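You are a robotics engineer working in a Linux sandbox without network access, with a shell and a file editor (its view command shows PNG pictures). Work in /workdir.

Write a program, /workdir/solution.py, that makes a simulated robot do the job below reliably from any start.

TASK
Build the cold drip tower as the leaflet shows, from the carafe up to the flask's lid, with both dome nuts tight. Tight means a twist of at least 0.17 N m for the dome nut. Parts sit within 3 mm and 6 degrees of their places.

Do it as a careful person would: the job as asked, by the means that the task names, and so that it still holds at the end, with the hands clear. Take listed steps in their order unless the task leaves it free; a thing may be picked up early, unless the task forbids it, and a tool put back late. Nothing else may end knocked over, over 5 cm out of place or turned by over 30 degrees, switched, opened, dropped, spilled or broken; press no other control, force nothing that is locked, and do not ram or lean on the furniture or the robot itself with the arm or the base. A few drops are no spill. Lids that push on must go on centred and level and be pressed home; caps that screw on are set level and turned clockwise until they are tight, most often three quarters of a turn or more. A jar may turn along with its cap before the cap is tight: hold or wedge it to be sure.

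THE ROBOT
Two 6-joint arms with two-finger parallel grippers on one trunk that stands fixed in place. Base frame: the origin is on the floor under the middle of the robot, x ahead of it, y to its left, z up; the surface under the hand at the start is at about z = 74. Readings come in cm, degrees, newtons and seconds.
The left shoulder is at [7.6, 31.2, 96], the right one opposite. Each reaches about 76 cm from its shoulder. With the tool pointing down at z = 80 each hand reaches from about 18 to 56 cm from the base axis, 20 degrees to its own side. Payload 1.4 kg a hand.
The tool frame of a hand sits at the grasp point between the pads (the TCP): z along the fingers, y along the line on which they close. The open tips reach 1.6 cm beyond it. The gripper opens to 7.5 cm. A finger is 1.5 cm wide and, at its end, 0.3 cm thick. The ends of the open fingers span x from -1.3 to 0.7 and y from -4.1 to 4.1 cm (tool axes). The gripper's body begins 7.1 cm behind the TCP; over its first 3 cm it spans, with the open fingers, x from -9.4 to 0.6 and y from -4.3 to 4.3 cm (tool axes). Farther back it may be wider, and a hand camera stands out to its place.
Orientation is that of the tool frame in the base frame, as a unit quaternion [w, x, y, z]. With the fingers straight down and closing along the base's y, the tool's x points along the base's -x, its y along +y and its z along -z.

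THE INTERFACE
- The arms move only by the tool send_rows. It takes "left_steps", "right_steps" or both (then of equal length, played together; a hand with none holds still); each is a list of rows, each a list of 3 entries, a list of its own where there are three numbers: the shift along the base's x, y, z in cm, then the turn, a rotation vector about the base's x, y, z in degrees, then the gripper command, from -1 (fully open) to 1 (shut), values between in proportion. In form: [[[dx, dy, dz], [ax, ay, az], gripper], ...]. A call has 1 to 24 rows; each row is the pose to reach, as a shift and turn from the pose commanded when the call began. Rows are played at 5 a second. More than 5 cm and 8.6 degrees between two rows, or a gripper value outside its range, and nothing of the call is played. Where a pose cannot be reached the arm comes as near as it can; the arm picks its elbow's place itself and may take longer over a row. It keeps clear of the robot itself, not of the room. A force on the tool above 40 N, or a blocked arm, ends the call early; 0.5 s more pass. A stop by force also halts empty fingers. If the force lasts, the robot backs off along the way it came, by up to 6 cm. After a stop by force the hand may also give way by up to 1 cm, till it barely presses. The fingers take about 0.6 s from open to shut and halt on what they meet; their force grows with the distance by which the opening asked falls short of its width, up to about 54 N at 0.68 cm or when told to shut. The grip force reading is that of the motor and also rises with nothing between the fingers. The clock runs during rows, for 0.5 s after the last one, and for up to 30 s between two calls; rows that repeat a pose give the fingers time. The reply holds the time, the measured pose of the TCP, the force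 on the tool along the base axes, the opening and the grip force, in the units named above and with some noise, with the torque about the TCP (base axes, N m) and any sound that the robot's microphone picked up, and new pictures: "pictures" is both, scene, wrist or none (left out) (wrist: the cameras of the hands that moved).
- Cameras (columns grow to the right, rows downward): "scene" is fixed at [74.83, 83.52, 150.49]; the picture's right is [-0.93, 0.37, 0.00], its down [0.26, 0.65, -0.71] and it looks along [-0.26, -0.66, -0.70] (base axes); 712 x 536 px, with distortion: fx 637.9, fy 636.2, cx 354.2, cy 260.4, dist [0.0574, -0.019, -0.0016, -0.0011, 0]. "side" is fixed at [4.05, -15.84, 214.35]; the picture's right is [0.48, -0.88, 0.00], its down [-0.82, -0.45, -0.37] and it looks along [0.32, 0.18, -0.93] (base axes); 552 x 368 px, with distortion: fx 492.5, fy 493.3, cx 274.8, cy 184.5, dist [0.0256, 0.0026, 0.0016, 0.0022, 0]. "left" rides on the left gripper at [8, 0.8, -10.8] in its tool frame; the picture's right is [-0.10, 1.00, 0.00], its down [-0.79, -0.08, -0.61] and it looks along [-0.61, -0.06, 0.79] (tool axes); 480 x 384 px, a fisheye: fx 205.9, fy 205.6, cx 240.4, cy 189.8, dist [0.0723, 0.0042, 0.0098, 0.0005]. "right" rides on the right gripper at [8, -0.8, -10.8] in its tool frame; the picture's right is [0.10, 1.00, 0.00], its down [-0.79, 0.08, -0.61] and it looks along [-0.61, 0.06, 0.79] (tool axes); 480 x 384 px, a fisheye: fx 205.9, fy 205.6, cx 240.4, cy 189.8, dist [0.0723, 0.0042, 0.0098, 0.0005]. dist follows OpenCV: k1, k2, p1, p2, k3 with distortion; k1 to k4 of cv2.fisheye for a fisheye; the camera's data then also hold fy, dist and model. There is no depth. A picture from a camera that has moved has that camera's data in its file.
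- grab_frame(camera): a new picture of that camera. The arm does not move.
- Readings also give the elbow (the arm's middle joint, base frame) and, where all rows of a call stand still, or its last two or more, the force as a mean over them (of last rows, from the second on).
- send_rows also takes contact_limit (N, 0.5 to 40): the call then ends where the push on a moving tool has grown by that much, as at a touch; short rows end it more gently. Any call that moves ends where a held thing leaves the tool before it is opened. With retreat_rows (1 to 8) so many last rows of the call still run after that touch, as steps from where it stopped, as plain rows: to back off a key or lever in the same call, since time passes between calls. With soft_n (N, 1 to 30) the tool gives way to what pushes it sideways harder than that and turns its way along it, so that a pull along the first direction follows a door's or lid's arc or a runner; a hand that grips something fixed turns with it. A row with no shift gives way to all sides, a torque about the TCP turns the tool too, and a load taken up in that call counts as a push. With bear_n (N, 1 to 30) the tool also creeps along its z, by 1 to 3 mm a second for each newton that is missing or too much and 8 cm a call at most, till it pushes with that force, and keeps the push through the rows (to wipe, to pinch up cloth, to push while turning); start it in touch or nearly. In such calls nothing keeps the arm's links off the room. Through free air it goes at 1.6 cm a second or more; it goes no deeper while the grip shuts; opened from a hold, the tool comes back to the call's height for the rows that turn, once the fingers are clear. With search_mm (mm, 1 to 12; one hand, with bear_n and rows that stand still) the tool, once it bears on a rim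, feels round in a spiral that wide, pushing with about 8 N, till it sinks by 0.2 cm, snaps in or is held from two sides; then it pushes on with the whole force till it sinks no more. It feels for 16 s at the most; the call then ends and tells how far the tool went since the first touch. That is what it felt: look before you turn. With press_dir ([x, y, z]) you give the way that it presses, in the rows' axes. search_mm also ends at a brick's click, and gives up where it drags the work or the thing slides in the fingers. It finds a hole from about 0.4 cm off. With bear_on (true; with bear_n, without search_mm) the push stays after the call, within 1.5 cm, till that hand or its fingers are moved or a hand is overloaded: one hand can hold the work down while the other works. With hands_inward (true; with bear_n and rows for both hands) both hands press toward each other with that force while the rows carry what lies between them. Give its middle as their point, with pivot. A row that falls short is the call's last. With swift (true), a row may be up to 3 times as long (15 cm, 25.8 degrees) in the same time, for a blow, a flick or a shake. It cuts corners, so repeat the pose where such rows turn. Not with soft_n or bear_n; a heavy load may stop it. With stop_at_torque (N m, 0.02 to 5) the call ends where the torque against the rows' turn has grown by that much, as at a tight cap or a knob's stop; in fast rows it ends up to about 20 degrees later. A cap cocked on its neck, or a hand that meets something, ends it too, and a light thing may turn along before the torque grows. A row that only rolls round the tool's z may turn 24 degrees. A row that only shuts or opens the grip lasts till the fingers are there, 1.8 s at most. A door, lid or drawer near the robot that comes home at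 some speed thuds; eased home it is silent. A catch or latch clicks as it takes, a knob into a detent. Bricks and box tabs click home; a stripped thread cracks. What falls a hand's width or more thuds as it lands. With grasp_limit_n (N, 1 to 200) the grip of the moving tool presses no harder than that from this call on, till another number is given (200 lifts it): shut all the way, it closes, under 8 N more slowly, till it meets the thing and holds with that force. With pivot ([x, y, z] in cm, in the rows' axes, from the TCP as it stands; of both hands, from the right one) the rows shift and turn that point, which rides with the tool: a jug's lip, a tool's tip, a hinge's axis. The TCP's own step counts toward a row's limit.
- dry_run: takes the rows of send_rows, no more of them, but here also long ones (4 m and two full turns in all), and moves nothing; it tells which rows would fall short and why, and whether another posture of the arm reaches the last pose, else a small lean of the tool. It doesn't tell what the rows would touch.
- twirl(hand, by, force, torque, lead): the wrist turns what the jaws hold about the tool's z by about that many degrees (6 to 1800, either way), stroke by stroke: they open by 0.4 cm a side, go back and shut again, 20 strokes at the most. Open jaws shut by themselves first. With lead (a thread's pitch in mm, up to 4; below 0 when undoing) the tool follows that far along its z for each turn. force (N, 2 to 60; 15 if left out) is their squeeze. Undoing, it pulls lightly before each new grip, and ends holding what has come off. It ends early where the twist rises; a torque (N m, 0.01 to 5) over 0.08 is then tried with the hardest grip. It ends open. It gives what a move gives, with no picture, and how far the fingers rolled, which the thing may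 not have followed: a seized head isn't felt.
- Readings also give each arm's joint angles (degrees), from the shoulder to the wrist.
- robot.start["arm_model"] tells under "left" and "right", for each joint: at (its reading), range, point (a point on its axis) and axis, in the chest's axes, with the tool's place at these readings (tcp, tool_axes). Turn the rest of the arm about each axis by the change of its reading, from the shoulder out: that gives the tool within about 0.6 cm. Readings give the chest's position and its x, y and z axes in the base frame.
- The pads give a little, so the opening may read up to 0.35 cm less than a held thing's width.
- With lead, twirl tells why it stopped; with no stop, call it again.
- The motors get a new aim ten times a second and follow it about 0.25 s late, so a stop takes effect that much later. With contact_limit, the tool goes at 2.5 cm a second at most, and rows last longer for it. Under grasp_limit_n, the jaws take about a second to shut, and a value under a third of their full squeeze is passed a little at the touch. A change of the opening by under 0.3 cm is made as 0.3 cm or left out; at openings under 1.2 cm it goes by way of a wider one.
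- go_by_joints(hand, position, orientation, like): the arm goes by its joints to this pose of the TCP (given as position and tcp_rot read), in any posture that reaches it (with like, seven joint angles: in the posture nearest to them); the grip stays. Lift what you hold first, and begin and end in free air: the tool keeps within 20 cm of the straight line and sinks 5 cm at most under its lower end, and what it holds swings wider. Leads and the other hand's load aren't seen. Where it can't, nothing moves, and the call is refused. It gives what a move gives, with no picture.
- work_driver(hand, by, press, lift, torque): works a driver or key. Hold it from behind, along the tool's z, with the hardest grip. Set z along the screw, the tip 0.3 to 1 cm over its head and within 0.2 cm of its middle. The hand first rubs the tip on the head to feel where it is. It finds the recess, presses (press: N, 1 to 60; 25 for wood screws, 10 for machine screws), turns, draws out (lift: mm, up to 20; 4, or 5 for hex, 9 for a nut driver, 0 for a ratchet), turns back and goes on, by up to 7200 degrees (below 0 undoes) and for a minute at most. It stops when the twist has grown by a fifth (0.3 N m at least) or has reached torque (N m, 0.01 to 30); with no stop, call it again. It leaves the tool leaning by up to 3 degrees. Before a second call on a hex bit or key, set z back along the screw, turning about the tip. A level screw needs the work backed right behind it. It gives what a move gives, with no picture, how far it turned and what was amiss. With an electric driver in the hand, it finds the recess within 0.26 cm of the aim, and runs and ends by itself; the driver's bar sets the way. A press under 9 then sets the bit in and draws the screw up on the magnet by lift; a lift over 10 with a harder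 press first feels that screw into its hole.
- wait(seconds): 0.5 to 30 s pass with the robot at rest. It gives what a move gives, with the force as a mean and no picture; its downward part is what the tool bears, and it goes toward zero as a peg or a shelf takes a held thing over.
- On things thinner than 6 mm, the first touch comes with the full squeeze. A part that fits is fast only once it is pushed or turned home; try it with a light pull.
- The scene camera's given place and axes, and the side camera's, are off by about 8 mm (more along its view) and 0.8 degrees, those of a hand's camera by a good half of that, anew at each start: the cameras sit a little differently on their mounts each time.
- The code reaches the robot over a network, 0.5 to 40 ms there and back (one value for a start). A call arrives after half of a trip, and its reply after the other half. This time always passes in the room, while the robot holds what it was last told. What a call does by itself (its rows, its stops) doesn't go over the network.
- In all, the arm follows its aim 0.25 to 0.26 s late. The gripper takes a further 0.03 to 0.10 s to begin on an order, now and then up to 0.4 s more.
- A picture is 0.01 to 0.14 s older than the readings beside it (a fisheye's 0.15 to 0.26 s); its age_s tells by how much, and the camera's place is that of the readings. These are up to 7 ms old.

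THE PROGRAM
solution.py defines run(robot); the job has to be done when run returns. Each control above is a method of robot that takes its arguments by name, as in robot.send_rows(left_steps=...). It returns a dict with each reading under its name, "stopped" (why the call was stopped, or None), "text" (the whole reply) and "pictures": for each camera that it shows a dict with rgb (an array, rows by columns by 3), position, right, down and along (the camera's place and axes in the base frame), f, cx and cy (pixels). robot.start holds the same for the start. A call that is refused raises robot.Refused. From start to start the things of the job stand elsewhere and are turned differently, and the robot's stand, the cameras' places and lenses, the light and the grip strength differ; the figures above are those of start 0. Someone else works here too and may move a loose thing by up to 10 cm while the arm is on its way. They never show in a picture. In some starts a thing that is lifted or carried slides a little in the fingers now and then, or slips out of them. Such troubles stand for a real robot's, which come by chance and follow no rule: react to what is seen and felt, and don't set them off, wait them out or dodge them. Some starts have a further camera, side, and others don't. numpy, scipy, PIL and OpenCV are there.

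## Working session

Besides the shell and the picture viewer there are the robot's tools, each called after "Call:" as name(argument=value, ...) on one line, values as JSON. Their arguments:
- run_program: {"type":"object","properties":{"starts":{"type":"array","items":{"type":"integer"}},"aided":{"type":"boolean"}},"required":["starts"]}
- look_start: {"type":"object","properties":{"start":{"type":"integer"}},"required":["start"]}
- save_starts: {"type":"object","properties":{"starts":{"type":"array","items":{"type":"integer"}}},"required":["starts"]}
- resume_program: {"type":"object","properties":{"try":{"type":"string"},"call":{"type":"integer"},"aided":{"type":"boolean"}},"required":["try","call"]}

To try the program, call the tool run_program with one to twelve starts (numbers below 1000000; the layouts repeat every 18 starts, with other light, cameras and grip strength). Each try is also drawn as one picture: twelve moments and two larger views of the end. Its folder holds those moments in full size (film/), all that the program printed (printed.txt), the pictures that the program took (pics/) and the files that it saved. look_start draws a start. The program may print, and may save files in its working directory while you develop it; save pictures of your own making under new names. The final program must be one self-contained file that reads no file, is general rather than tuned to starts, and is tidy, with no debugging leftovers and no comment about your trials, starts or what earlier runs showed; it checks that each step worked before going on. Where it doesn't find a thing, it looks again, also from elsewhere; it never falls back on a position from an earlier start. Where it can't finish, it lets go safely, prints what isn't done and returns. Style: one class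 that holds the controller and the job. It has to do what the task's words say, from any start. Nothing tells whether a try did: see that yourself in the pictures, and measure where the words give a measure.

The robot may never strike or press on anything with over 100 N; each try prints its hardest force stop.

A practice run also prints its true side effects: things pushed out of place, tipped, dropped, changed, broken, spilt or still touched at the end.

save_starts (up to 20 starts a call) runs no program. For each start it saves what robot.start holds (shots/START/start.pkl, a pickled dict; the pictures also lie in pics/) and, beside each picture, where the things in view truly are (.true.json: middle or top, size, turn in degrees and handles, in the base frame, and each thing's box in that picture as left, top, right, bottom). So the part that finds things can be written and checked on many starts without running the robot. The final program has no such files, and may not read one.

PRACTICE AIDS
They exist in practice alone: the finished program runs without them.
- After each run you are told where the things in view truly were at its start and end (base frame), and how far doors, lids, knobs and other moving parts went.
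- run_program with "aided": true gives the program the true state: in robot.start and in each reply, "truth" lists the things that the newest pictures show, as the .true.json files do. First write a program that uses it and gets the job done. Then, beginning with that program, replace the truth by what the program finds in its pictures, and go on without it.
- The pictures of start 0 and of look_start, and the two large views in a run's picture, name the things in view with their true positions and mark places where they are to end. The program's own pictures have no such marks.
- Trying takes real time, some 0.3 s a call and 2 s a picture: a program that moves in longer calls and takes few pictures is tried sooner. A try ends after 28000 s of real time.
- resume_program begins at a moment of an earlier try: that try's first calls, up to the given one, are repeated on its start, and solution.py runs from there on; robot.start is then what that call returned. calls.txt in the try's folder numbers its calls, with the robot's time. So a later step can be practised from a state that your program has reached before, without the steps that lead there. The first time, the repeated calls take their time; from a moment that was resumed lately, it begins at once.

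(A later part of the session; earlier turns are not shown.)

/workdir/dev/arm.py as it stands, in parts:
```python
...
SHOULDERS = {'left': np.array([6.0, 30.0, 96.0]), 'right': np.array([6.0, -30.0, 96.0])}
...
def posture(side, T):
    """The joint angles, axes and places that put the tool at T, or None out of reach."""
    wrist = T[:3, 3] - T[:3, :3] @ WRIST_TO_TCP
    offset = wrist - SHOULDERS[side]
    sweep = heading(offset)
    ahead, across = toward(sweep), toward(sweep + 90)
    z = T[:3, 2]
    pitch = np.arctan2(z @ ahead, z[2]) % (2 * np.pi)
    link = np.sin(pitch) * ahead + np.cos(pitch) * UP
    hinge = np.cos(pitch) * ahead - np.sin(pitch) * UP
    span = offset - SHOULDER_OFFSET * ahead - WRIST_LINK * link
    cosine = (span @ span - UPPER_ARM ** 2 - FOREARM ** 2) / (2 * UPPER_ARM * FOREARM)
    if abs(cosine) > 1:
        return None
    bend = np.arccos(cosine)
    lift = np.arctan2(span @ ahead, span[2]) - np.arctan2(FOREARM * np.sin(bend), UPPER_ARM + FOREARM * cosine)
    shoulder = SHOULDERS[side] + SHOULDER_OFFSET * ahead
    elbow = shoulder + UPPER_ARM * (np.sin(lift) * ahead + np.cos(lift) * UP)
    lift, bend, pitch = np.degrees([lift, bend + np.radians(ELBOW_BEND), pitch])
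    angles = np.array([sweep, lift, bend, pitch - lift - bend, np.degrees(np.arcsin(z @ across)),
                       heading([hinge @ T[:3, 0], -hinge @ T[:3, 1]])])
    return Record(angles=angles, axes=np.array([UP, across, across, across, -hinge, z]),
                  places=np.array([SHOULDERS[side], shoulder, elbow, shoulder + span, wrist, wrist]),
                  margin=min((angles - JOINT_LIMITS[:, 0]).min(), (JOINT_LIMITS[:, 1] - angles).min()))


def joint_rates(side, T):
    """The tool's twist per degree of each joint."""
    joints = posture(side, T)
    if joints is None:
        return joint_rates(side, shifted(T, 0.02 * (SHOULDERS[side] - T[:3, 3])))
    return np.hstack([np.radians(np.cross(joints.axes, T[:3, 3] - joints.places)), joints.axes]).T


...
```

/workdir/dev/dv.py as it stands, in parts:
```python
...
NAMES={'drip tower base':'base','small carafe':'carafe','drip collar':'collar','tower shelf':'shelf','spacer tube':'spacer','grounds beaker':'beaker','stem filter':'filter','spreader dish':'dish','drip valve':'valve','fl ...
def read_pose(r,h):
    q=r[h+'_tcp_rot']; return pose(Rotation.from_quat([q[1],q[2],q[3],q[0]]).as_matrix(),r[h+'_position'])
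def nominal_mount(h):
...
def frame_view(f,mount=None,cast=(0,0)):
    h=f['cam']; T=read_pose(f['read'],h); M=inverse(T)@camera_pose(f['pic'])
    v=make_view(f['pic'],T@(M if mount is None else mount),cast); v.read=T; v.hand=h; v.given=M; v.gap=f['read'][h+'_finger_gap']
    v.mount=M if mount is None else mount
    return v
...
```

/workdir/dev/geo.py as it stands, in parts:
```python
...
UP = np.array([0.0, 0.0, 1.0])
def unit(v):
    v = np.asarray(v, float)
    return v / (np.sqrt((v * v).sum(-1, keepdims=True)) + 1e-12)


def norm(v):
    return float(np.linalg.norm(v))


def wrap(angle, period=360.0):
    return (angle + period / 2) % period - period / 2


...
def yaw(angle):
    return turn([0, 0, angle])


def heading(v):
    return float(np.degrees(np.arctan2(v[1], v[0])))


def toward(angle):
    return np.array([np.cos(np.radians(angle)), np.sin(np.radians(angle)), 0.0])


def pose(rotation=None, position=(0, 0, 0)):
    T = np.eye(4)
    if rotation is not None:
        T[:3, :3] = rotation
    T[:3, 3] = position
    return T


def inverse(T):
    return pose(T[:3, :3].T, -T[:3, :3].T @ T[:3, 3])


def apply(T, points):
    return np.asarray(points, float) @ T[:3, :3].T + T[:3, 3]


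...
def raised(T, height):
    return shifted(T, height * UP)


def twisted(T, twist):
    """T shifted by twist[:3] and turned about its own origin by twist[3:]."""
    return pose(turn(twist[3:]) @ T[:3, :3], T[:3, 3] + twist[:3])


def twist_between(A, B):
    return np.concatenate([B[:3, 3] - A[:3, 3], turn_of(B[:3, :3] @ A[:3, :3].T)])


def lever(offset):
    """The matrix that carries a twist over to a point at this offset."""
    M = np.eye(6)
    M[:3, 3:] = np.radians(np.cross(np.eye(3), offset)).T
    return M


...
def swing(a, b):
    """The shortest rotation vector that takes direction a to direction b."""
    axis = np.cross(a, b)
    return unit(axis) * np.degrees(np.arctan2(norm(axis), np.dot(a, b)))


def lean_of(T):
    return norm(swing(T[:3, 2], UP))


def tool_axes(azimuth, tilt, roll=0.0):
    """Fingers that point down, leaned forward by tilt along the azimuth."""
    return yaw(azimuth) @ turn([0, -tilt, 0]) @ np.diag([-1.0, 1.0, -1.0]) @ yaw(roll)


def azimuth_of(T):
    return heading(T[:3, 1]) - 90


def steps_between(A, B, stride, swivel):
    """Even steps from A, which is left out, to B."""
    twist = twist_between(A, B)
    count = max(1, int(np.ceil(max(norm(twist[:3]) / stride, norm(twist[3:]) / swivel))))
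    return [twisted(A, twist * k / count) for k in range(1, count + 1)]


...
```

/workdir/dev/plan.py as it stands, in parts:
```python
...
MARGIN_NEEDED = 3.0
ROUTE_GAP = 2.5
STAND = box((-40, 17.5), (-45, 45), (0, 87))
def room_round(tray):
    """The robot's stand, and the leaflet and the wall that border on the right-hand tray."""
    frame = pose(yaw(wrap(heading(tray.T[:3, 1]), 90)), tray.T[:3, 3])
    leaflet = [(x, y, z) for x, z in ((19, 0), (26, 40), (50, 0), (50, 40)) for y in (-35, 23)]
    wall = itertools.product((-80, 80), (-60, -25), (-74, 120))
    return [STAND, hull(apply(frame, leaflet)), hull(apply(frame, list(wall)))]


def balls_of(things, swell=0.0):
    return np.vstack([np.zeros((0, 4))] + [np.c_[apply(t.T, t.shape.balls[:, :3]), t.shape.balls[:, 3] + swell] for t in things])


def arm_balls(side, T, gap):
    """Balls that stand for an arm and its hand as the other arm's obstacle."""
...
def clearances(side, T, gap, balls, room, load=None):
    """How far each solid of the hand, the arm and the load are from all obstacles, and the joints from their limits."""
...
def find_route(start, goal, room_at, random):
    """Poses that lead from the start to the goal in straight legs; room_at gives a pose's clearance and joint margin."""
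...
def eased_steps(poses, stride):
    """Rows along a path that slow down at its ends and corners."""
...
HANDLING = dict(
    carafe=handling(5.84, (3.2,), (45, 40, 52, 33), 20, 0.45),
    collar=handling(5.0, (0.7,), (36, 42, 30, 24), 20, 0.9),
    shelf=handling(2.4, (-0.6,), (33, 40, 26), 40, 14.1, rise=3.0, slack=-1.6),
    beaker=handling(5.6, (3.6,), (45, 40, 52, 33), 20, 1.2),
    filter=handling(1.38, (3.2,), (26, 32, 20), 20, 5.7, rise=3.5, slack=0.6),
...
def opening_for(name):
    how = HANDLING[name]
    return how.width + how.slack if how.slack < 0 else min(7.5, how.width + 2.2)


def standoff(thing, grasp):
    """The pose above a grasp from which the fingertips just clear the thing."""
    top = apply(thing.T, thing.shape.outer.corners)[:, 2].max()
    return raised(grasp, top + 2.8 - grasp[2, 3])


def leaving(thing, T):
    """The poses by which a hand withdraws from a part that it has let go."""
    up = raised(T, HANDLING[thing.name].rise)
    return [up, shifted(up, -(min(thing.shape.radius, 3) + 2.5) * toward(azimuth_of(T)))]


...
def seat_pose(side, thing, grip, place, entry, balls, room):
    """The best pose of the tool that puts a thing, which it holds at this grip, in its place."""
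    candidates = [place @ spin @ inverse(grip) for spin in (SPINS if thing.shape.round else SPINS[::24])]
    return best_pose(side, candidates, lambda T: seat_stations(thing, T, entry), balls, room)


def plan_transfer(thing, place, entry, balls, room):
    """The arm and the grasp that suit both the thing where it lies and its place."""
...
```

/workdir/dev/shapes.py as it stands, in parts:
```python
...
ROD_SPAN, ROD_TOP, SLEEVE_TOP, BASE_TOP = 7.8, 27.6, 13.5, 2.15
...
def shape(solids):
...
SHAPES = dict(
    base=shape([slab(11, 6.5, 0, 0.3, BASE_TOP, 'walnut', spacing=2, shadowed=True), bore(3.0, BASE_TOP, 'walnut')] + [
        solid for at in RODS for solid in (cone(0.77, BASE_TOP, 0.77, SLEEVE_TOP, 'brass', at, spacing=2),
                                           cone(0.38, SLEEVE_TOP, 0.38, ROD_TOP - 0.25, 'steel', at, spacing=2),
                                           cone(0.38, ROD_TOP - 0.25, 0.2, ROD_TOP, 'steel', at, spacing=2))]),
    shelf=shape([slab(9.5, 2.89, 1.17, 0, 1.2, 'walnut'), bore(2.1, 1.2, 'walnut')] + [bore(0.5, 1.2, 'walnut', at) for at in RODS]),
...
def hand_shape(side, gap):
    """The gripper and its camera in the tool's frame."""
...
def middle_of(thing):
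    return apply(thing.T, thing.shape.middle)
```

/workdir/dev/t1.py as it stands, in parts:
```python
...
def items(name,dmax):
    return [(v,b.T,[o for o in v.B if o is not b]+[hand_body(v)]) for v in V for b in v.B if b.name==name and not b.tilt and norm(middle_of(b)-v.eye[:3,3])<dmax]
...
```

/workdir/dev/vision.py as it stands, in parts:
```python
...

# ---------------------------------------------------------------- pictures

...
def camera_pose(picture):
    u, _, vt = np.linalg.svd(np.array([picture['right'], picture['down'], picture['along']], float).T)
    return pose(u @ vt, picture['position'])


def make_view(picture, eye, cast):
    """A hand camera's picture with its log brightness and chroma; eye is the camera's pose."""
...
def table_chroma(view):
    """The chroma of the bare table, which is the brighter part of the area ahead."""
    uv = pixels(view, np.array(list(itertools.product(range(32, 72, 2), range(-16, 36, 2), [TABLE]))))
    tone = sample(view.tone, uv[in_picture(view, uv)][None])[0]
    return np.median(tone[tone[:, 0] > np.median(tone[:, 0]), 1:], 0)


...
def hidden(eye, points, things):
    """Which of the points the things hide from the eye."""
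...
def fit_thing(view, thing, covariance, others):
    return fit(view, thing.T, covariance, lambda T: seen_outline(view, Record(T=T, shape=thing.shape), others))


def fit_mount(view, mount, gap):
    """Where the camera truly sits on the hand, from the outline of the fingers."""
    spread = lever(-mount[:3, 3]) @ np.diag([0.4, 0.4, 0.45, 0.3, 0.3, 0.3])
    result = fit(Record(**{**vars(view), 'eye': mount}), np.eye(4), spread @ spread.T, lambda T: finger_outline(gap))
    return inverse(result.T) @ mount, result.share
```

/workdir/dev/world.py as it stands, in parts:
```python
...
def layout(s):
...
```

```bash
cd /workdir/dev && cat > job.py <<'EOF'
from geo import *
from arm import *
from shapes import *
from vision import *
from plan import *

# ---------------------------------------------------------------- the job

SIDES = ('left', 'right')
OTHER = {'left': 'right', 'right': 'left'}
OUTWARD = {'left': 1, 'right': -1}
OPEN = 7.5

# Each arm's errors: six joint offsets, a constant twist, and a twist that wanders as the arm moves.
ARM_ERRORS = {'left': slice(0, 18), 'right': slice(18, 36)}
WANDER = np.array([0.14, 0.14, 0.14, 0.45, 0.45, 0.45])
ARM_SPREAD = np.concatenate([[0.5, 0.4, 0.4, 2.2, 1.6, 2.8], [0.25, 0.35, 0.45, 0.7, 0.7, 0.7], WANDER])
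FOUND_SHARE = 0.55

# The leaflet: each part, what it sits on, where, and how far above that it first touches where this differs from the usual.
LEAFLET = (('carafe', 'base', 0, BASE_TOP - 0.4), ('collar', 'carafe', 0, 7.69), ('shelf', 'base', 0, SLEEVE_TOP),
           ('beaker', 'shelf', 0, 0.0), ('filter', 'beaker', 0, 1.5), ('dish', 'beaker', 0, 6.54),
           ('spacer', 'base', 1, SLEEVE_TOP + 1.2), ('spacer', 'base', -1, SLEEVE_TOP + 1.2), ('shelf', 'base', 0, SLEEVE_TOP + 11.7),
           ('nut', 'base', 1, SLEEVE_TOP + 12.9), ('nut', 'base', -1, SLEEVE_TOP + 12.9), ('valve', 'shelf', 0, -0.97),
           ('seal', 'valve', 0, 2.54), ('flask', 'seal', 0, -0.5), ('lid', 'flask', 0, 8.85))


def spread_of(across, height, lean, spin=0.0):
    return np.diag(np.array([across, across, height, lean, lean, spin]) ** 2)


def both_ways(R):
    return np.kron(np.eye(2), R)


class TowerBuilder:
    """Builds the cold drip tower. A Kalman filter over the arms' errors and the things' poses joins all that the hand
    cameras see; every move is planned round the things as the filter has them."""

    def __init__(self, robot):
        self.robot = robot
        self.reply = robot.start
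        self.random = np.random.default_rng(1)
        self.command = {side: self.reading(side) for side in SIDES}
        self.fingers = {side: -1.0 for side in SIDES}
        self.errors = np.zeros(36)
        self.P = np.diag(np.tile(ARM_SPREAD, 2) ** 2)
        self.mount = {side: inverse(self.reading(side)) @ camera_pose(robot.start['pictures'][side]) for side in SIDES}
        self.cast = {side: np.zeros(2) for side in SIDES}
        self.things, self.trays, self.tower, self.room = [], [], [], [STAND]

    # ------------------------------------------------------------ what is where

    def reading(self, side):
        w, x, y, z = self.reply[side + '_tcp_rot']
        return pose(Rotation.from_quat([x, y, z, w]).as_matrix(), self.reply[side + '_position'])

    def gap(self, side):
        return float(np.clip(self.reply[side + '_finger_gap'], 0, OPEN))

    def arm_rate(self, side, T):
        """How the filter's errors twist the true tool away from a reading T."""
        rates = joint_rates(side, T)
        rates[:3] -= joint_rates(side, pose(tool_axes(0, 30), [42, 18 * OUTWARD[side], 88]))[:3]
        H = np.zeros((6, len(self.P)))
        H[:, ARM_ERRORS[side]] = np.hstack([rates, np.eye(6), np.eye(6)])
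        return H

    def tool(self, side):
        T = self.reading(side)
        return twisted(T, self.arm_rate(side, T)[:, :36] @ self.errors)

    def aim(self, side, goal):
        """The reading at which the tool is truly at the goal."""
        T = goal
        for _ in range(2):
            T = twisted(goal, -self.arm_rate(side, T)[:, :36] @ self.errors)
        return T

    def tool_rate(self, side, point):
        T = self.reading(side)
        return lever(point - T[:3, 3]) @ self.arm_rate(side, T)

    def thing_rate(self, thing):
        H = np.zeros((6, len(self.P)))
        H[:, thing.slot] = np.eye(6)
        if thing.holder:
            H = both_ways(self.tool(thing.holder)[:3, :3]) @ H + self.tool_rate(thing.holder, thing.T[:3, 3])
        return H

    def held(self, side):
        return next((thing for thing in self.things if thing.holder == side), None)

    def follow_hands(self):
        for thing in self.things:
            if thing.holder:
                thing.T = self.tool(thing.holder) @ thing.grip

    def admit(self, thing, spread):
        size = len(self.P)
        thing.slot = slice(size, size + 6)
        self.P = np.pad(self.P, (0, 6))
        self.P[thing.slot, thing.slot] = spread
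        (self.trays if thing.name == 'tray' else self.things).append(thing)

    def loosen(self, thing, spread):
        """Allows for a thing having moved by itself."""
        R = both_ways(self.tool(thing.holder)[:3, :3].T if thing.holder else np.eye(3))
        self.P[thing.slot, thing.slot] += R @ spread @ R.T

    def loosen_tower(self, across, spin):
        H = np.zeros((len(self.P), 6))
        for thing in self.tower:
            H[thing.slot] = lever(thing.T[:3, 3] - self.tower[0].T[:3, 3])
        self.P += H @ spread_of(across, 0, 0, spin) @ H.T

    def hand_over(self, thing, side):
        """From now on the thing rides with this hand, or with none."""
        H = self.thing_rate(thing)
        if side:
            H = both_ways(self.tool(side)[:3, :3].T) @ (H - self.tool_rate(side, thing.T[:3, 3]))
        F = np.eye(len(self.P))
        F[thing.slot] = H
        self.P = F @ self.P @ F.T
        thing.holder, thing.grip = side, inverse(self.tool(side)) @ thing.T if side else None

    def correct(self, H, information, evidence):
        PH = self.P @ H.T
        gain = PH @ np.linalg.inv(np.eye(len(H)) + information @ H @ PH)
        change = gain @ evidence
        self.P -= gain @ information @ PH.T
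        self.P = (self.P + self.P.T) / 2
        self.errors += change[:36]
        for thing in self.things + self.trays:
            if thing.holder:
                thing.grip = twisted(thing.grip, change[thing.slot])
            else:
                thing.T = twisted(thing.T, change[thing.slot])
        self.follow_hands()

    def constrain(self, H, miss, spread):
        """Takes in that the twists H should make up for this miss, give or take the spread."""
        information = np.diag(np.asarray(spread, float) ** -2)
        self.correct(H, information, information @ miss)

    def wander(self, side, before):
        twist = twist_between(before, self.reading(side))
        if norm(twist[:3]) + norm(twist[3:]) / 3 < 0.03:
            return
        keep = np.exp(-norm(twist[:3]) / 20 - norm(twist[3:]) / 60) * np.repeat([0.9, 0.97], 3)
        index = np.arange(ARM_ERRORS[side].stop - 6, ARM_ERRORS[side].stop)
        self.errors[index] *= keep
        self.P[index] *= keep[:, None]
        self.P[:, index] *= keep
        self.P[index, index] += WANDER ** 2 * (1 - keep ** 2)

    # ------------------------------------------------------------ looking

    def view(self, side):
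        picture = self.robot.grab_frame(camera=side)['pictures'][side]
        view = make_view(picture, self.tool(side) @ self.mount[side], self.cast[side])
        view.side = side
        return view

    def hand(self, side):
        return Record(T=self.tool(side), shape=hand_shape(side, round(self.gap(side), 1)))

    def blockers(self, thing):
        return [other for other in self.things if other is not thing] + [self.hand(side) for side in SIDES]

    def sight(self, view, thing, window=None):
        """Fits a thing to a picture and takes in the result. True if it is there, False if not, None if out of sight."""
        H = self.thing_rate(thing) - self.tool_rate(view.side, thing.T[:3, 3])
        expected = H @ self.P @ H.T
        leeway = spread_of(0.12, 0.1, 5 / thing.shape.size, 0 if thing.shape.round else 5 / thing.shape.size)
        result = fit_thing(view, thing, expected + leeway if window is None else window, self.blockers(thing))
        if result is None or result.share < FOUND_SHARE:
            return None if result is None or result.count < 30 else False
        ray = middle_of(thing) - view.eye[:3, 3]
        noise = spread_of(0.001 * norm(ray), 0.001 * norm(ray), 1.5 / thing.shape.size, 1.5 / thing.shape.size)
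        noise[:3, :3] += np.outer(ray, ray) * 0.004 ** 2
        soften = np.linalg.inv(np.eye(6) + result.information @ noise)
        information, evidence = soften @ result.information, soften @ result.evidence
        gains = [evidence @ S @ np.linalg.solve(np.eye(6) + information @ S, evidence) for S in (expected, expected + 9 * leeway)]
        if gains[1] - gains[0] > 20:
            self.loosen(thing, 4 * leeway)
        self.correct(H, information, evidence)
        view.eye = self.tool(view.side) @ self.mount[view.side]
        return True

    def look(self, side, *things):
        """Takes a picture, finds the camera's place from the things round it, and tells whether these things are seen."""
        view = self.view(side)

        def prominence(thing):
            ray = middle_of(thing) - view.eye[:3, 3]
            return min(thing.shape.size, 7) / max(norm(ray), 12) * (unit(ray) @ view.eye[:3, 2] > 0.45)

        landmarks = [t for t in self.things if not t.holder and not among(t, things) and prominence(t) > 0.09]
        for thing in sorted(landmarks, key=prominence, reverse=True)[:4]:
            self.sight(view, thing)
        return [self.sight(view, thing) for thing in things]

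    # ------------------------------------------------------------ moving

    def take(self, reply):
        before = {side: self.reading(side) for side in SIDES}
        self.reply = {**self.reply, **reply}
        for side in SIDES:
            self.wander(side, before[side])
        self.follow_hands()

    def play(self, paths, **options):
        """Sends each hand along its commanded poses. Tells why it was cut short, if it was."""
        count = max(map(len, paths.values()))
        for first in range(0, count, 24):
            rows = {}
            for side, path in paths.items():
                chunk = (path + path[-1:] * count)[first:min(first + 24, count)]
                twists = [twist_between(self.command[side], T).tolist() for T in chunk]
                rows[side + '_steps'] = [[twist[:3], twist[3:], self.fingers[side]] for twist in twists]
                self.command[side] = chunk[-1]
            reply = self.robot.send_rows(**rows, **options)
            self.take(reply)
            cut = reply['stopped'] or next((key for key in reply if 'out of reach' in key), None)
            if cut:
                self.command.update({side: self.reading(side) for side in paths})
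                return cut
        return None

    def drive(self, paths, **options):
        cut = self.play(paths, **options)
        if cut:
            raise RuntimeError(cut)

    def glide(self, side, goals, stride=4.0):
        """Moves through true poses of the tool in straight legs, and comes to rest."""
        rows = eased_steps([self.command[side]] + [self.aim(side, T) for T in goals], stride)
        self.drive({side: rows + rows[-1:]})

    def shift(self, side, twist, stride=1.5):
        """Moves the command itself, which keeps what it has in hand against sag and friction."""
        rows = steps_between(self.command[side], twisted(self.command[side], twist), stride, 4)
        self.drive({side: rows + rows[-1:]})

    def settle(self, side, goal, across=0.06, height=0.15):
        """Closes in on a true pose by the readings, since the soft joints stop short of their command."""
        target = self.aim(side, goal)
        for _ in range(5):
            miss = twist_between(self.reading(side), target)
            if norm(miss[:2]) < across and abs(miss[2]) < height and norm(miss[3:]) < 1.0:
                break
            if norm(twist_between(target, twisted(self.command[side], miss))[:3]) > 1.5:
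                break
            self.shift(side, miss)

    def set_fingers(self, side, gap, **options):
        self.fingers[side] = float(np.clip(1 - 2 * gap / OPEN, -1, 1))
        self.play({side: [self.command[side]]}, **options)

    def obstacles(self, side, *ignored):
        """Balls for all that this hand must keep off; without a side, the arms are left out."""
        balls = balls_of([t for t in self.things if not among(t, ignored) and not (side and t.holder == side)])
        return np.vstack([balls, arm_balls(OTHER[side], self.tool(OTHER[side]), self.gap(OTHER[side]))]) if side else balls

    def travel(self, side, goal, gap=None):
        """Takes the hand, and what it holds, to a pose by a free route; an empty hand takes this gap on the way."""
        balls, load = self.obstacles(side), self.held(side)
        gaps = {self.gap(side), self.gap(side) if gap is None else gap}

        def room_at(T):
            found = [clearances(side, T, width, balls, self.room, load) for width in gaps]
            return min(room.min() for room, _ in found), found[0][1]

        route = find_route(self.tool(side), goal, room_at, self.random)
        if route is None:
            raise RuntimeError(f'the {side} hand finds no free way')
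        if gap is not None:
            self.fingers[side] = 1 - 2 * gap / OPEN
        self.glide(side, route, 3.2 if load else 4.4)

    def rest(self, side):
        self.travel(side, pose(tool_axes(10 * OUTWARD[side], 25), [32, 27 * OUTWARD[side], 104]))

    def clear_of(self, side, T, balls):
        gaps, margin = clearances(side, T, self.gap(side), balls, self.room)
        return gaps.min() > ROUTE_GAP and margin > 2 * MARGIN_NEEDED

    def make_way(self, side, poses):
        """Takes the other hand out of the way of these poses."""
        balls = np.vstack([arm_balls(side, T, OPEN) for T in poses])
        if clearances(OTHER[side], self.tool(OTHER[side]), self.gap(OTHER[side]), balls, [])[0].min() < ROUTE_GAP:
            self.rest(OTHER[side])

    def watch(self, side, poses, spot, radius):
        """Posts the other hand where its camera sees a spot from the side, while this one works at these poses."""
        watcher, worker = OTHER[side], Record(T=poses[0], shape=hand_shape(side, round(self.gap(side), 1)))
        fixed = [thing for thing in self.things if not thing.holder]
        balls = np.vstack([balls_of(fixed)] + [arm_balls(side, T, OPEN) for T in poses + [self.tool(side)]])
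        first = unit(spot - apply(poses[0], self.mount[side][:3, 3]))

        def merit(T):
            eye = apply(T, self.mount[watcher][:3, 3])
            ray = unit(spot - eye)
            return norm(np.cross(ray, first)) * 22 / max(norm(spot - eye), 22) * (0.7 + 0.3 * min(-ray[2] / 0.3, 1))

        def openness(T):
            camera = T @ self.mount[watcher]
            across = unit(np.cross(spot - camera[:3, 3], UP))
            points = np.array([spot + radius * a * across + b * UP for a in (-1.1, 1.1) for b in (-0.5, 0.5, 1.5)])
            own = Record(T=T, shape=hand_shape(watcher, round(self.gap(watcher), 1)))
            framed = unit(points - camera[:3, 3]) @ camera[:3, 2] > 0.72
            return 0.2 + 0.8 * np.mean(framed & ~hidden(camera[:3, 3], points, fixed + [worker, own]))

        here, candidates = self.tool(watcher), []
        best = (1.3 * merit(here) * openness(here), here) if self.clear_of(watcher, here, balls) else (0, None)
        bearing = heading(spot - SHOULDERS[watcher])
        for swerve, dip, distance, aside in itertools.product(range(-75, 76, 15), (8, 20, 32), (21, 25, 30, 36), (-25, 0, 25)):
            axes = tool_axes(bearing + swerve + aside, 72 - dip)
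            eye = spot - distance * unit(toward(bearing + swerve) - np.tan(np.radians(dip)) * UP)
            candidates.append(pose(axes, eye - axes @ self.mount[watcher][:3, 3]))
        for value, T in sorted(((merit(T), T) for T in candidates), key=lambda pair: -pair[0]):
            if value > best[0] and self.clear_of(watcher, T, balls):
                best = max(best, (value * openness(T), T), key=lambda pair: pair[0])
        if best[1] is None:
            self.rest(watcher)
        elif best[1] is not here:
            self.travel(watcher, best[1])

    # ------------------------------------------------------------ picking up

    def pick(self, side, thing, grasp):
        how = HANDLING[thing.name]
        self.make_way(side, [thing.T @ grasp, raised(thing.T @ grasp, 8)])
        self.travel(side, standoff(thing, thing.T @ grasp), opening_for(thing.name))
        self.loosen(thing, spread_of(0.15, 0, 0, 0 if thing.shape.round else 1))
        if not self.look(side, thing)[0]:
            raise RuntimeError(f'the {thing.name} is not where it was')
        self.settle(side, standoff(thing, thing.T @ grasp), 0.15, 0.5)
        self.shift(side, twist_between(self.tool(side), raised(thing.T @ grasp, 0.4)))
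        self.look(side, thing)
        self.settle(side, thing.T @ grasp, 0.1, 0.1)
        self.set_fingers(side, 0 if how.slack > 0 else how.width + 2.5, grasp_limit_n=how.squeeze)
        self.drive({side: [self.command[side]] * 2})
        if abs(self.gap(side) - how.width) > 0.7:
            raise RuntimeError(f'the fingers missed the {thing.name}')
        self.hand_over(thing, side)
        self.loosen(thing, spread_of(0.2, 0.15, 2.5, 0 if thing.shape.round else 2))
        self.glide(side, [raised(self.tool(side), 4.5)], 1.5)
        if not self.look(side, thing)[0]:
            raise RuntimeError(f'the {thing.name} is not in the hand')

    # ------------------------------------------------------------ putting in place

    def misfit(self, thing, place):
        """The twist, about the thing's origin, that takes it to a place."""
        twist = twist_between(thing.T, place)
        twist[3:] = swing(thing.T[:3, 2], place[:3, 2])
        if not thing.shape.round:
            twist[5] = wrap(heading(place[:3, 0]) - heading(thing.T[:3, 0]), 180)
        return twist

    def bringing(self, thing, place):
        """The tool's pose that has a held thing at a place."""
        return twisted(thing.T, self.misfit(thing, place)) @ inverse(thing.grip)

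    def inspect(self, side, thing, support):
        """Looks at a thing and its support with both cameras."""
        seen = [self.look(camera, support, thing)[1] for camera in (side, OTHER[side])]
        if not any(seen):
            raise RuntimeError(f'the {thing.name} is not to be seen where it should be')

    def seat(self, side, thing, step):
        how = HANDLING[thing.name]
        score, T = seat_pose(side, thing, thing.grip, self.place(step), step.entry, self.obstacles(None, thing), self.room)
        if score < 0:
            raise RuntimeError(f'the {thing.name} cannot be brought to its place')
        self.watch(side, [raised(T, step.entry), raised(T, step.entry + 3), T] + leaving(thing, T),
                   self.place(step)[:3, 3] + step.entry * UP, thing.shape.radius if thing.shape.round else 7)
        self.travel(side, raised(T, step.entry + 2))
        self.loosen(thing, spread_of(0.15, 0.15, 2, 0 if thing.shape.round else 1.5))
        self.inspect(side, thing, step.support)
        for attempt in range(5):
            for height in (0.7, 0.45, 0.4, 0.4):
                self.settle(side, self.bringing(thing, raised(self.place(step), step.entry + height)), 0.04, 0.2)
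                self.inspect(side, thing, step.support)
                miss = self.misfit(thing, self.place(step))
                if norm(miss[:2]) < 0.07 and norm(miss[3:]) < 1.5:
                    break
            depth = max(step.entry - 1.0, how.short)
            self.shift(side, np.r_[miss[:2], miss[2] + depth - 0.35, 0, 0, 0], 0.5)
            self.loosen(thing, spread_of(0.08, 0.1, 1.5))
            self.inspect(side, thing, step.support)
            miss = self.misfit(thing, self.place(step))
            if -miss[2] < max(step.entry - 0.3, how.short + 0.1):
                break
        else:
            raise RuntimeError(f'the {thing.name} does not go in')
        for attempt in range(6):
            if -miss[2] < how.short + 0.12:
                break
            self.shift(side, np.r_[miss[:2] * 0.7, max(miss[2] + how.short - 0.3, -5), miss[3:] * 0.7], 1.0)
            self.loosen(thing, spread_of(0.08, 0.1, 1.5))
            self.inspect(side, thing, step.support)
            miss = self.misfit(thing, self.place(step))

    def let_go(self, side, thing):
        how = HANDLING[thing.name]
        self.hand_over(thing, None)
        self.set_fingers(side, min(OPEN, how.width + how.slack))
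        self.glide(side, leaving(thing, self.tool(side)), 2.0)

    def place(self, step):
        return pose(yaw(heading(step.support.T[:3, 0])), apply(step.support.T, step.offset))

    def check_seat(self, side, thing, step):
        miss = self.misfit(thing, self.place(step))
        thing.T = twisted(thing.T, miss * 0.5)
        self.loosen(thing, spread_of(0.15, 0.25, 2.5, 0 if thing.shape.round else 1))
        self.inspect(side, thing, step.support)
        miss = self.misfit(thing, self.place(step))
        if norm(miss[:2]) > 0.3 or abs(miss[2]) > 0.4 or norm(miss[3:]) > 5:
            raise RuntimeError(f'the {thing.name} does not sit in its place')
        self.constrain(self.thing_rate(thing)[3:5], miss[3:5], [0.3, 0.3])

    def add_part(self, name, on, rod, height):
        support = [thing for thing in self.tower if thing.name == on][-1]
        entry = ROD_TOP - height if on == 'base' and name != 'carafe' else HANDLING[name].entry
        step = Record(support=support, offset=np.array([rod * ROD_SPAN, 0, height]), entry=entry)
        spare = [thing for thing in self.things if thing.name == name and not among(thing, self.tower)]
        plans = [(plan_transfer(thing, self.place(step), entry, self.obstacles(None, thing), self.room), thing) for thing in spare]
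        plan, thing = max(plans, key=lambda pair: pair[0].score)
        if plan.worst < 0:
            raise RuntimeError(f'no hand can take the {name} to its place')
        self.pick(plan.side, thing, plan.grasp)
        self.seat(plan.side, thing, step)
        self.let_go(plan.side, thing)
        self.check_seat(plan.side, thing, step)
        self.tower.append(thing)

    def lookout(self):
        paths = {}
        for side, y in (('left', 28), ('right', -18)):
            start = self.command[side]
            goals = [pose(tool_axes(0, 25), [*start[:2, 3], 106]), pose(tool_axes(-12 * OUTWARD[side], 25), [35, y, 106])]
            paths[side] = eased_steps([start] + goals, 4.0) + goals[-1:]
        self.drive(paths)
        views = [self.view(side) for side in SIDES]
        for view in views:
            self.cast[view.side] = table_chroma(view)
            view.tone[..., 1:] -= self.cast[view.side]
            self.mount[view.side], _ = fit_mount(view, self.mount[view.side], self.gap(view.side))
            view.eye = self.tool(view.side) @ self.mount[view.side]
        return views

    def build(self):
        self.survey()
        for part in LEAFLET[len(self.tower) - 1:]:
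            self.add_part(*part)
EOF
cat >> shapes.py <<'EOF'


def among(thing, things):
    return any(thing is other for other in things)
EOF
cat > debug.py <<'EOF'
# dev wrapper: logs, saves frames and states; uses truth where a detector is missing
import sys,os,pickle,time,traceback,json
sys.path.insert(0,'/workdir/dev')
from job import *
import dv,world
np.set_printoptions(precision=2,suppress=True,linewidth=200)
class Counting:
    def __init__(s,robot,n=0): s.r=robot; s.n=n; s.start=robot.start; s.Refused=robot.Refused; s.last=None
    def __getattr__(s,k):
        def f(**kw):
            s.n+=1; s.last=getattr(s.r,k)(**kw); return s.last
        return f
class Dev(TowerBuilder):
    nframe=0; truth=None
    def say(s,*a): print(f'[{s.robot.n} {s.reply["time"]:.0f}s]',*a,flush=True)
    def view(s,side):
        v=super().view(side); r=s.robot.last; s.truth=r.get('truth'); s.lastpic=r['pictures'][side]; s.lastview=v; return v
    def dump(s,tag):
        v=s.lastview; pic=dict(s.lastpic)
        rec=dict(cam=v.side,tag=tag,pic=pic,truth=s.truth,read={k:x for k,x in s.reply.items() if k not in('pictures','text','truth')},eye=s.tool(v.side)@s.mount[v.side],mount=s.mount[v.side],cast=s.cast[v.side],
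                 things=[(t.name,t.T.copy(),t.holder) for t in s.things+s.trays],tools={h:s.tool(h) for h in SIDES},call=s.robot.n)
        pickle.dump(rec,open(f'f{s.nframe:03d}.pkl','wb')); s.nframe+=1
    def true_of(s,t):
        c=[x for x in s.truth or [] if dv.NAMES[x['name']]==t.name]
        m=apply(t.T,[0,0,t.shape.height/2])
        return min(c,key=lambda x:norm(m-x['centre'])) if c else None
    def off(s,t):
        x=s.true_of(t)
        if x is None: return ''
        return f'err{apply(t.T,[0,0,t.shape.height/2])-x["centre"]} lean {lean_of(t.T):.1f}/{x["tilt"]}'
    def sight(s,view,thing,window=None):
        import job
        keep=job.fit_thing; out=[]
        job.fit_thing=lambda *a:(out.append(keep(*a)),out[-1])[1]
        try: r=super().sight(view,thing,window)
        finally: job.fit_thing=keep
        s.shares.append(f'{thing.name[:4]}:'+('-' if out[0] is None else f'{out[0].share:.2f}/{out[0].count:.0f}'))
        return r
    shares=[]
    def look(s,side,*things):
        s.shares=[]; r=super().look(side,*things)
        s.say(f'  f{s.nframe} look',side[0],' '.join(s.shares),s.off(things[-1]) if things else ''); s.dump('look'); return r
    def inspect(s,side,thing,support):
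        super().inspect(side,thing,support)
        a,b=s.true_of(thing),s.true_of(support)
        s.say('   miss',s.misfit(thing,s.place(s.step)),'true',None if not(a and b) else (np.array(a['centre'])-[0,0,a['size'][2]/2]-np.array(b['centre'])+[0,0,b['size'][2]/2]),'F',s.reply[side+'_contact_force'],'lag',twist_between(s.reading(side),s.command[side])[:3],'gap',s.gap(side))
    def seat(s,side,thing,step): s.step=step; s.say('seat',thing.name); return super().seat(side,thing,step)
    def pick(s,side,thing,grasp):
        T=thing.T@grasp; s.say('pick',thing.name,side,'az %.0f tilt %.0f'%(azimuth_of(T),180-lean_of(T))); super().pick(side,thing,grasp)
        s.say(' gap',s.gap(side),'grip moved',twist_between(inverse(grasp),thing.grip))
    def let_go(s,side,thing): s.say('let go'); super().let_go(side,thing)
    def play(s,paths,**o):
        c=super().play(paths,**o)
        if c: s.say('CUT',c)
        return c
    def save(s,tag=None):
        st={k:v for k,v in vars(s).items() if k not in('robot','reply','lastview','lastpic')}
        pickle.dump((s.robot.n,st),open(f'state_{tag or len(s.tower)-1}.pkl','wb')); s.say('== saved',tag or len(s.tower)-1)
    def add_part(s,*a): s.save(); super().add_part(*a)
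    def survey(s):
        if s.tower: return
        if hasattr(TowerBuilder,'survey'): return super().survey()
        V=s.lookout(); B,tr=world.layout(int(os.getcwd().split('start')[-1])%18)
        for b in B:
            if b.tilt: b.T[2,3]=max(b.T[2,3],75)
            s.admit(b,spread_of(.3,.04,.2,0 if b.shape.round else 1) if not b.tilt else spread_of(.3,.3,b.tilt,1))
        s.room=room_round(tr[1]); s.tower=[b for b in B if b.name=='base']
        for v in V:
            s.shares=[]
            for b in sorted(B,key=lambda b:-b.shape.size): s.sight(v,b)
            s.say(s.shares)
def run(robot,resume=None,action=None):
    R=Counting(robot); b=Dev(R)
    if resume:
        R.n,st=pickle.load(open(resume,'rb')); vars(b).update(st)
        for t in b.things+b.trays: t.shape=SHAPES[t.name]
    t=time.time()
    try: (action or Dev.build)(b)
    except Exception: traceback.print_exc(file=sys.stdout); b.save('end')
    b.say('done; wall',round(time.time()-t),'cpu',round(time.process_time()))
EOF
sed -i "s/self.mount = {side: inverse(self.reading(side)) @ camera_pose(robot.start\['pictures'\]\[side\]) for side in SIDES}/self.mount = {}/; s/self.mount\[view.side\], _ = fit_mount(view, self.mount\[view.side\], self.gap(view.side))/self.mount[view.side], _ = fit_mount(view, self.mount[view.side], self.gap(view.side))/" job.py
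python3 - <<'EOF'
s=open('/workdir/dev/job.py').read()
s=s.replace("""        view = make_view(picture, self.tool(side) @ self.mount[side], self.cast[side])
""","""        self.mount.setdefault(side, inverse(self.reading(side)) @ camera_pose(picture))
        view = make_view(picture, self.tool(side) @ self.mount[side], self.cast[side])
""")
open('/workdir/dev/job.py','w').write(s)
EOF
cat > ../solution.py <<'EOF'
import os; os.environ['OMP_NUM_THREADS']=os.environ['OPENBLAS_NUM_THREADS']='1'
import sys; sys.path.insert(0,'/workdir/dev')
import debug
def run(robot): debug.run(robot)
EOF
python3 -c "import debug"
```

```text
(no output)
```

Call:
run_program(starts=[4], aided=true)

```text
start 4: the program ran to its end; ended at 6 s after 5 calls; force stops 0; side effects: none; picture: runs/010_start4/film.png
truly, at the start (base frame, cm): drip tower base middle [43.0, 4.6, 87.8], turned 84.0 degrees; small carafe middle [46.5, 45.6, 78.7], turned -89.0 degrees; drip collar middle [37.0, 45.5, 75.5], turned -89.0 degrees; tower shelf middle [54.3, -20.3, 75.9], turned 100.0 degrees; tower shelf middle [41.3, -23.1, 76.2], turned -89.0 degrees; spacer tube middle [33.9, -13.3, 79.6], turned -89.0 degrees; spacer tube middle [34.3, -33.3, 79.6], turned -89.0 degrees; grounds beaker middle [46.7, 37.1, 78.0], turned -89.0 degrees; stem filter middle [37.2, 37.0, 76.7], turned -89.0 degrees; spreader dish middle [37.3, 28.5, 75.2], turned -89.0 degrees; drip valve middle [32.6, -23.3, 76.4], turned -89.0 degrees; flask seal middle [27.6, 41.3, 75.5], turned -89.0 degrees; water flask middle [46.8, 28.6, 79.1], turned -89.0 degrees; flask lid middle [27.7, 32.3, 75.9], turned -89.0 degrees; dome nut middle [28.2, -15.9, 75.6], turned 91.0 degrees; dome nut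 middle [28.6, -30.9, 75.6], turned 91.0 degrees
truly, at the end (base frame, cm): drip tower base middle [43.0, 4.6, 87.8], turned 84.0 degrees; small carafe middle [43.6, 44.9, 78.7], turned -89.0 degrees; drip collar middle [37.0, 45.5, 75.5], turned -89.0 degrees; tower shelf middle [54.3, -20.3, 75.9], turned 100.0 degrees; tower shelf middle [41.3, -23.1, 76.2], turned -89.0 degrees; spacer tube middle [33.9, -13.3, 79.6], turned -89.0 degrees; spacer tube middle [34.3, -33.3, 79.6], turned -89.0 degrees; grounds beaker middle [46.7, 37.1, 78.0], turned -89.0 degrees; stem filter middle [37.2, 37.0, 76.7], turned -89.0 degrees; spreader dish middle [37.3, 28.5, 75.2], turned -89.0 degrees; drip valve middle [32.6, -23.3, 76.4], turned -89.0 degrees; flask seal middle [27.6, 41.3, 75.5], turned -89.0 degrees; water flask middle [46.8, 28.6, 79.1], turned -89.0 degrees; flask lid middle [27.7, 32.3, 75.9], turned -89.0 degrees; dome nut middle [28.2, -15.9, 75.6], turned 91.0 degrees; dome nut middle [28.6, -30.9, 75.6], turned 91.0 degrees
[3 3s] ['base:0.87/201', 'shel:0.92/76', 'shel:0.97/95', 'flas:0.88/76', 'cara:0.87/59', 'beak:0.83/71', 'spac:0.97/38', 'spac:1.00/32', 'lid:1.00/30', 'dish:0.97/60', 'filt:1.00/38', 'valv:0.90/40', 'coll:0.66/53', 'seal:-', 'nut:0.97/40', 'nut:0.78/32']
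[3 3s] ['base:0.88/223', 'shel:0.97/116', 'shel:1.00/127', 'flas:0.88/48', 'cara:0.97/30', 'beak:0.89/34', 'spac:1.00/54', 'spac:0.87/39', 'lid:0.86/16', 'dish:0.76/41', 'filt:0.95/40', 'valv:0.88/33', 'coll:0.81/29', 'seal:-', 'nut:-', 'nut:-']
[3 3s] == saved 0
[3 3s] pick carafe left az -7 tilt 45
[5 6s]   f0 look l coll:- beak:0.91/143 filt:0.93/41 flas:0.86/103 cara:0.13/144 err[ 2.97  0.81 -0.02] lean 0.0/0
Traceback (most recent call last):
  File "/workdir/dev/debug.py", line 78, in run
    try: (action or Dev.build)(b)
         ~~~~~~~~~~~~~~~~~~~~~^^^
  File "/workdir/dev/job.py", line 460, in build
    self.add_part(*part)
    ~~~~~~~~~~~~~^^^^^^^
  File "/workdir/dev/debug.py", line 59, in add_part
    def add_part(s,*a): s.save(); super().add_part(*a)
                                  ~~~~~~~~~~~~~~~~^^^^
  File "/workdir/dev/job.py", line 436, in add_part
    self.pick(plan.side, thing, plan.grasp)
    ~~~~~~~~~^^^^^^^^^^^^^^^^^^^^^^^^^^^^^^
  File "/workdir/dev/debug.py", line 49, in pick
    T=thing.T@grasp; s.say('pick',thing.name,side,'az %.0f tilt %.0f'%(azimuth_of(T),180-lean_of(T))); super().pick(side,thing,grasp)
                                                                                                       ~~~~~~~~~~~~^^^^^^^^^^^^^^^^^^
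  File "/workdir/dev/job.py", line 339, in pick
    raise RuntimeError(f'the {thing.name} is not where it was')
RuntimeError: the carafe is not where it was
[5 6s] == saved end
[5 6s] done; wall 6 cpu 1
```

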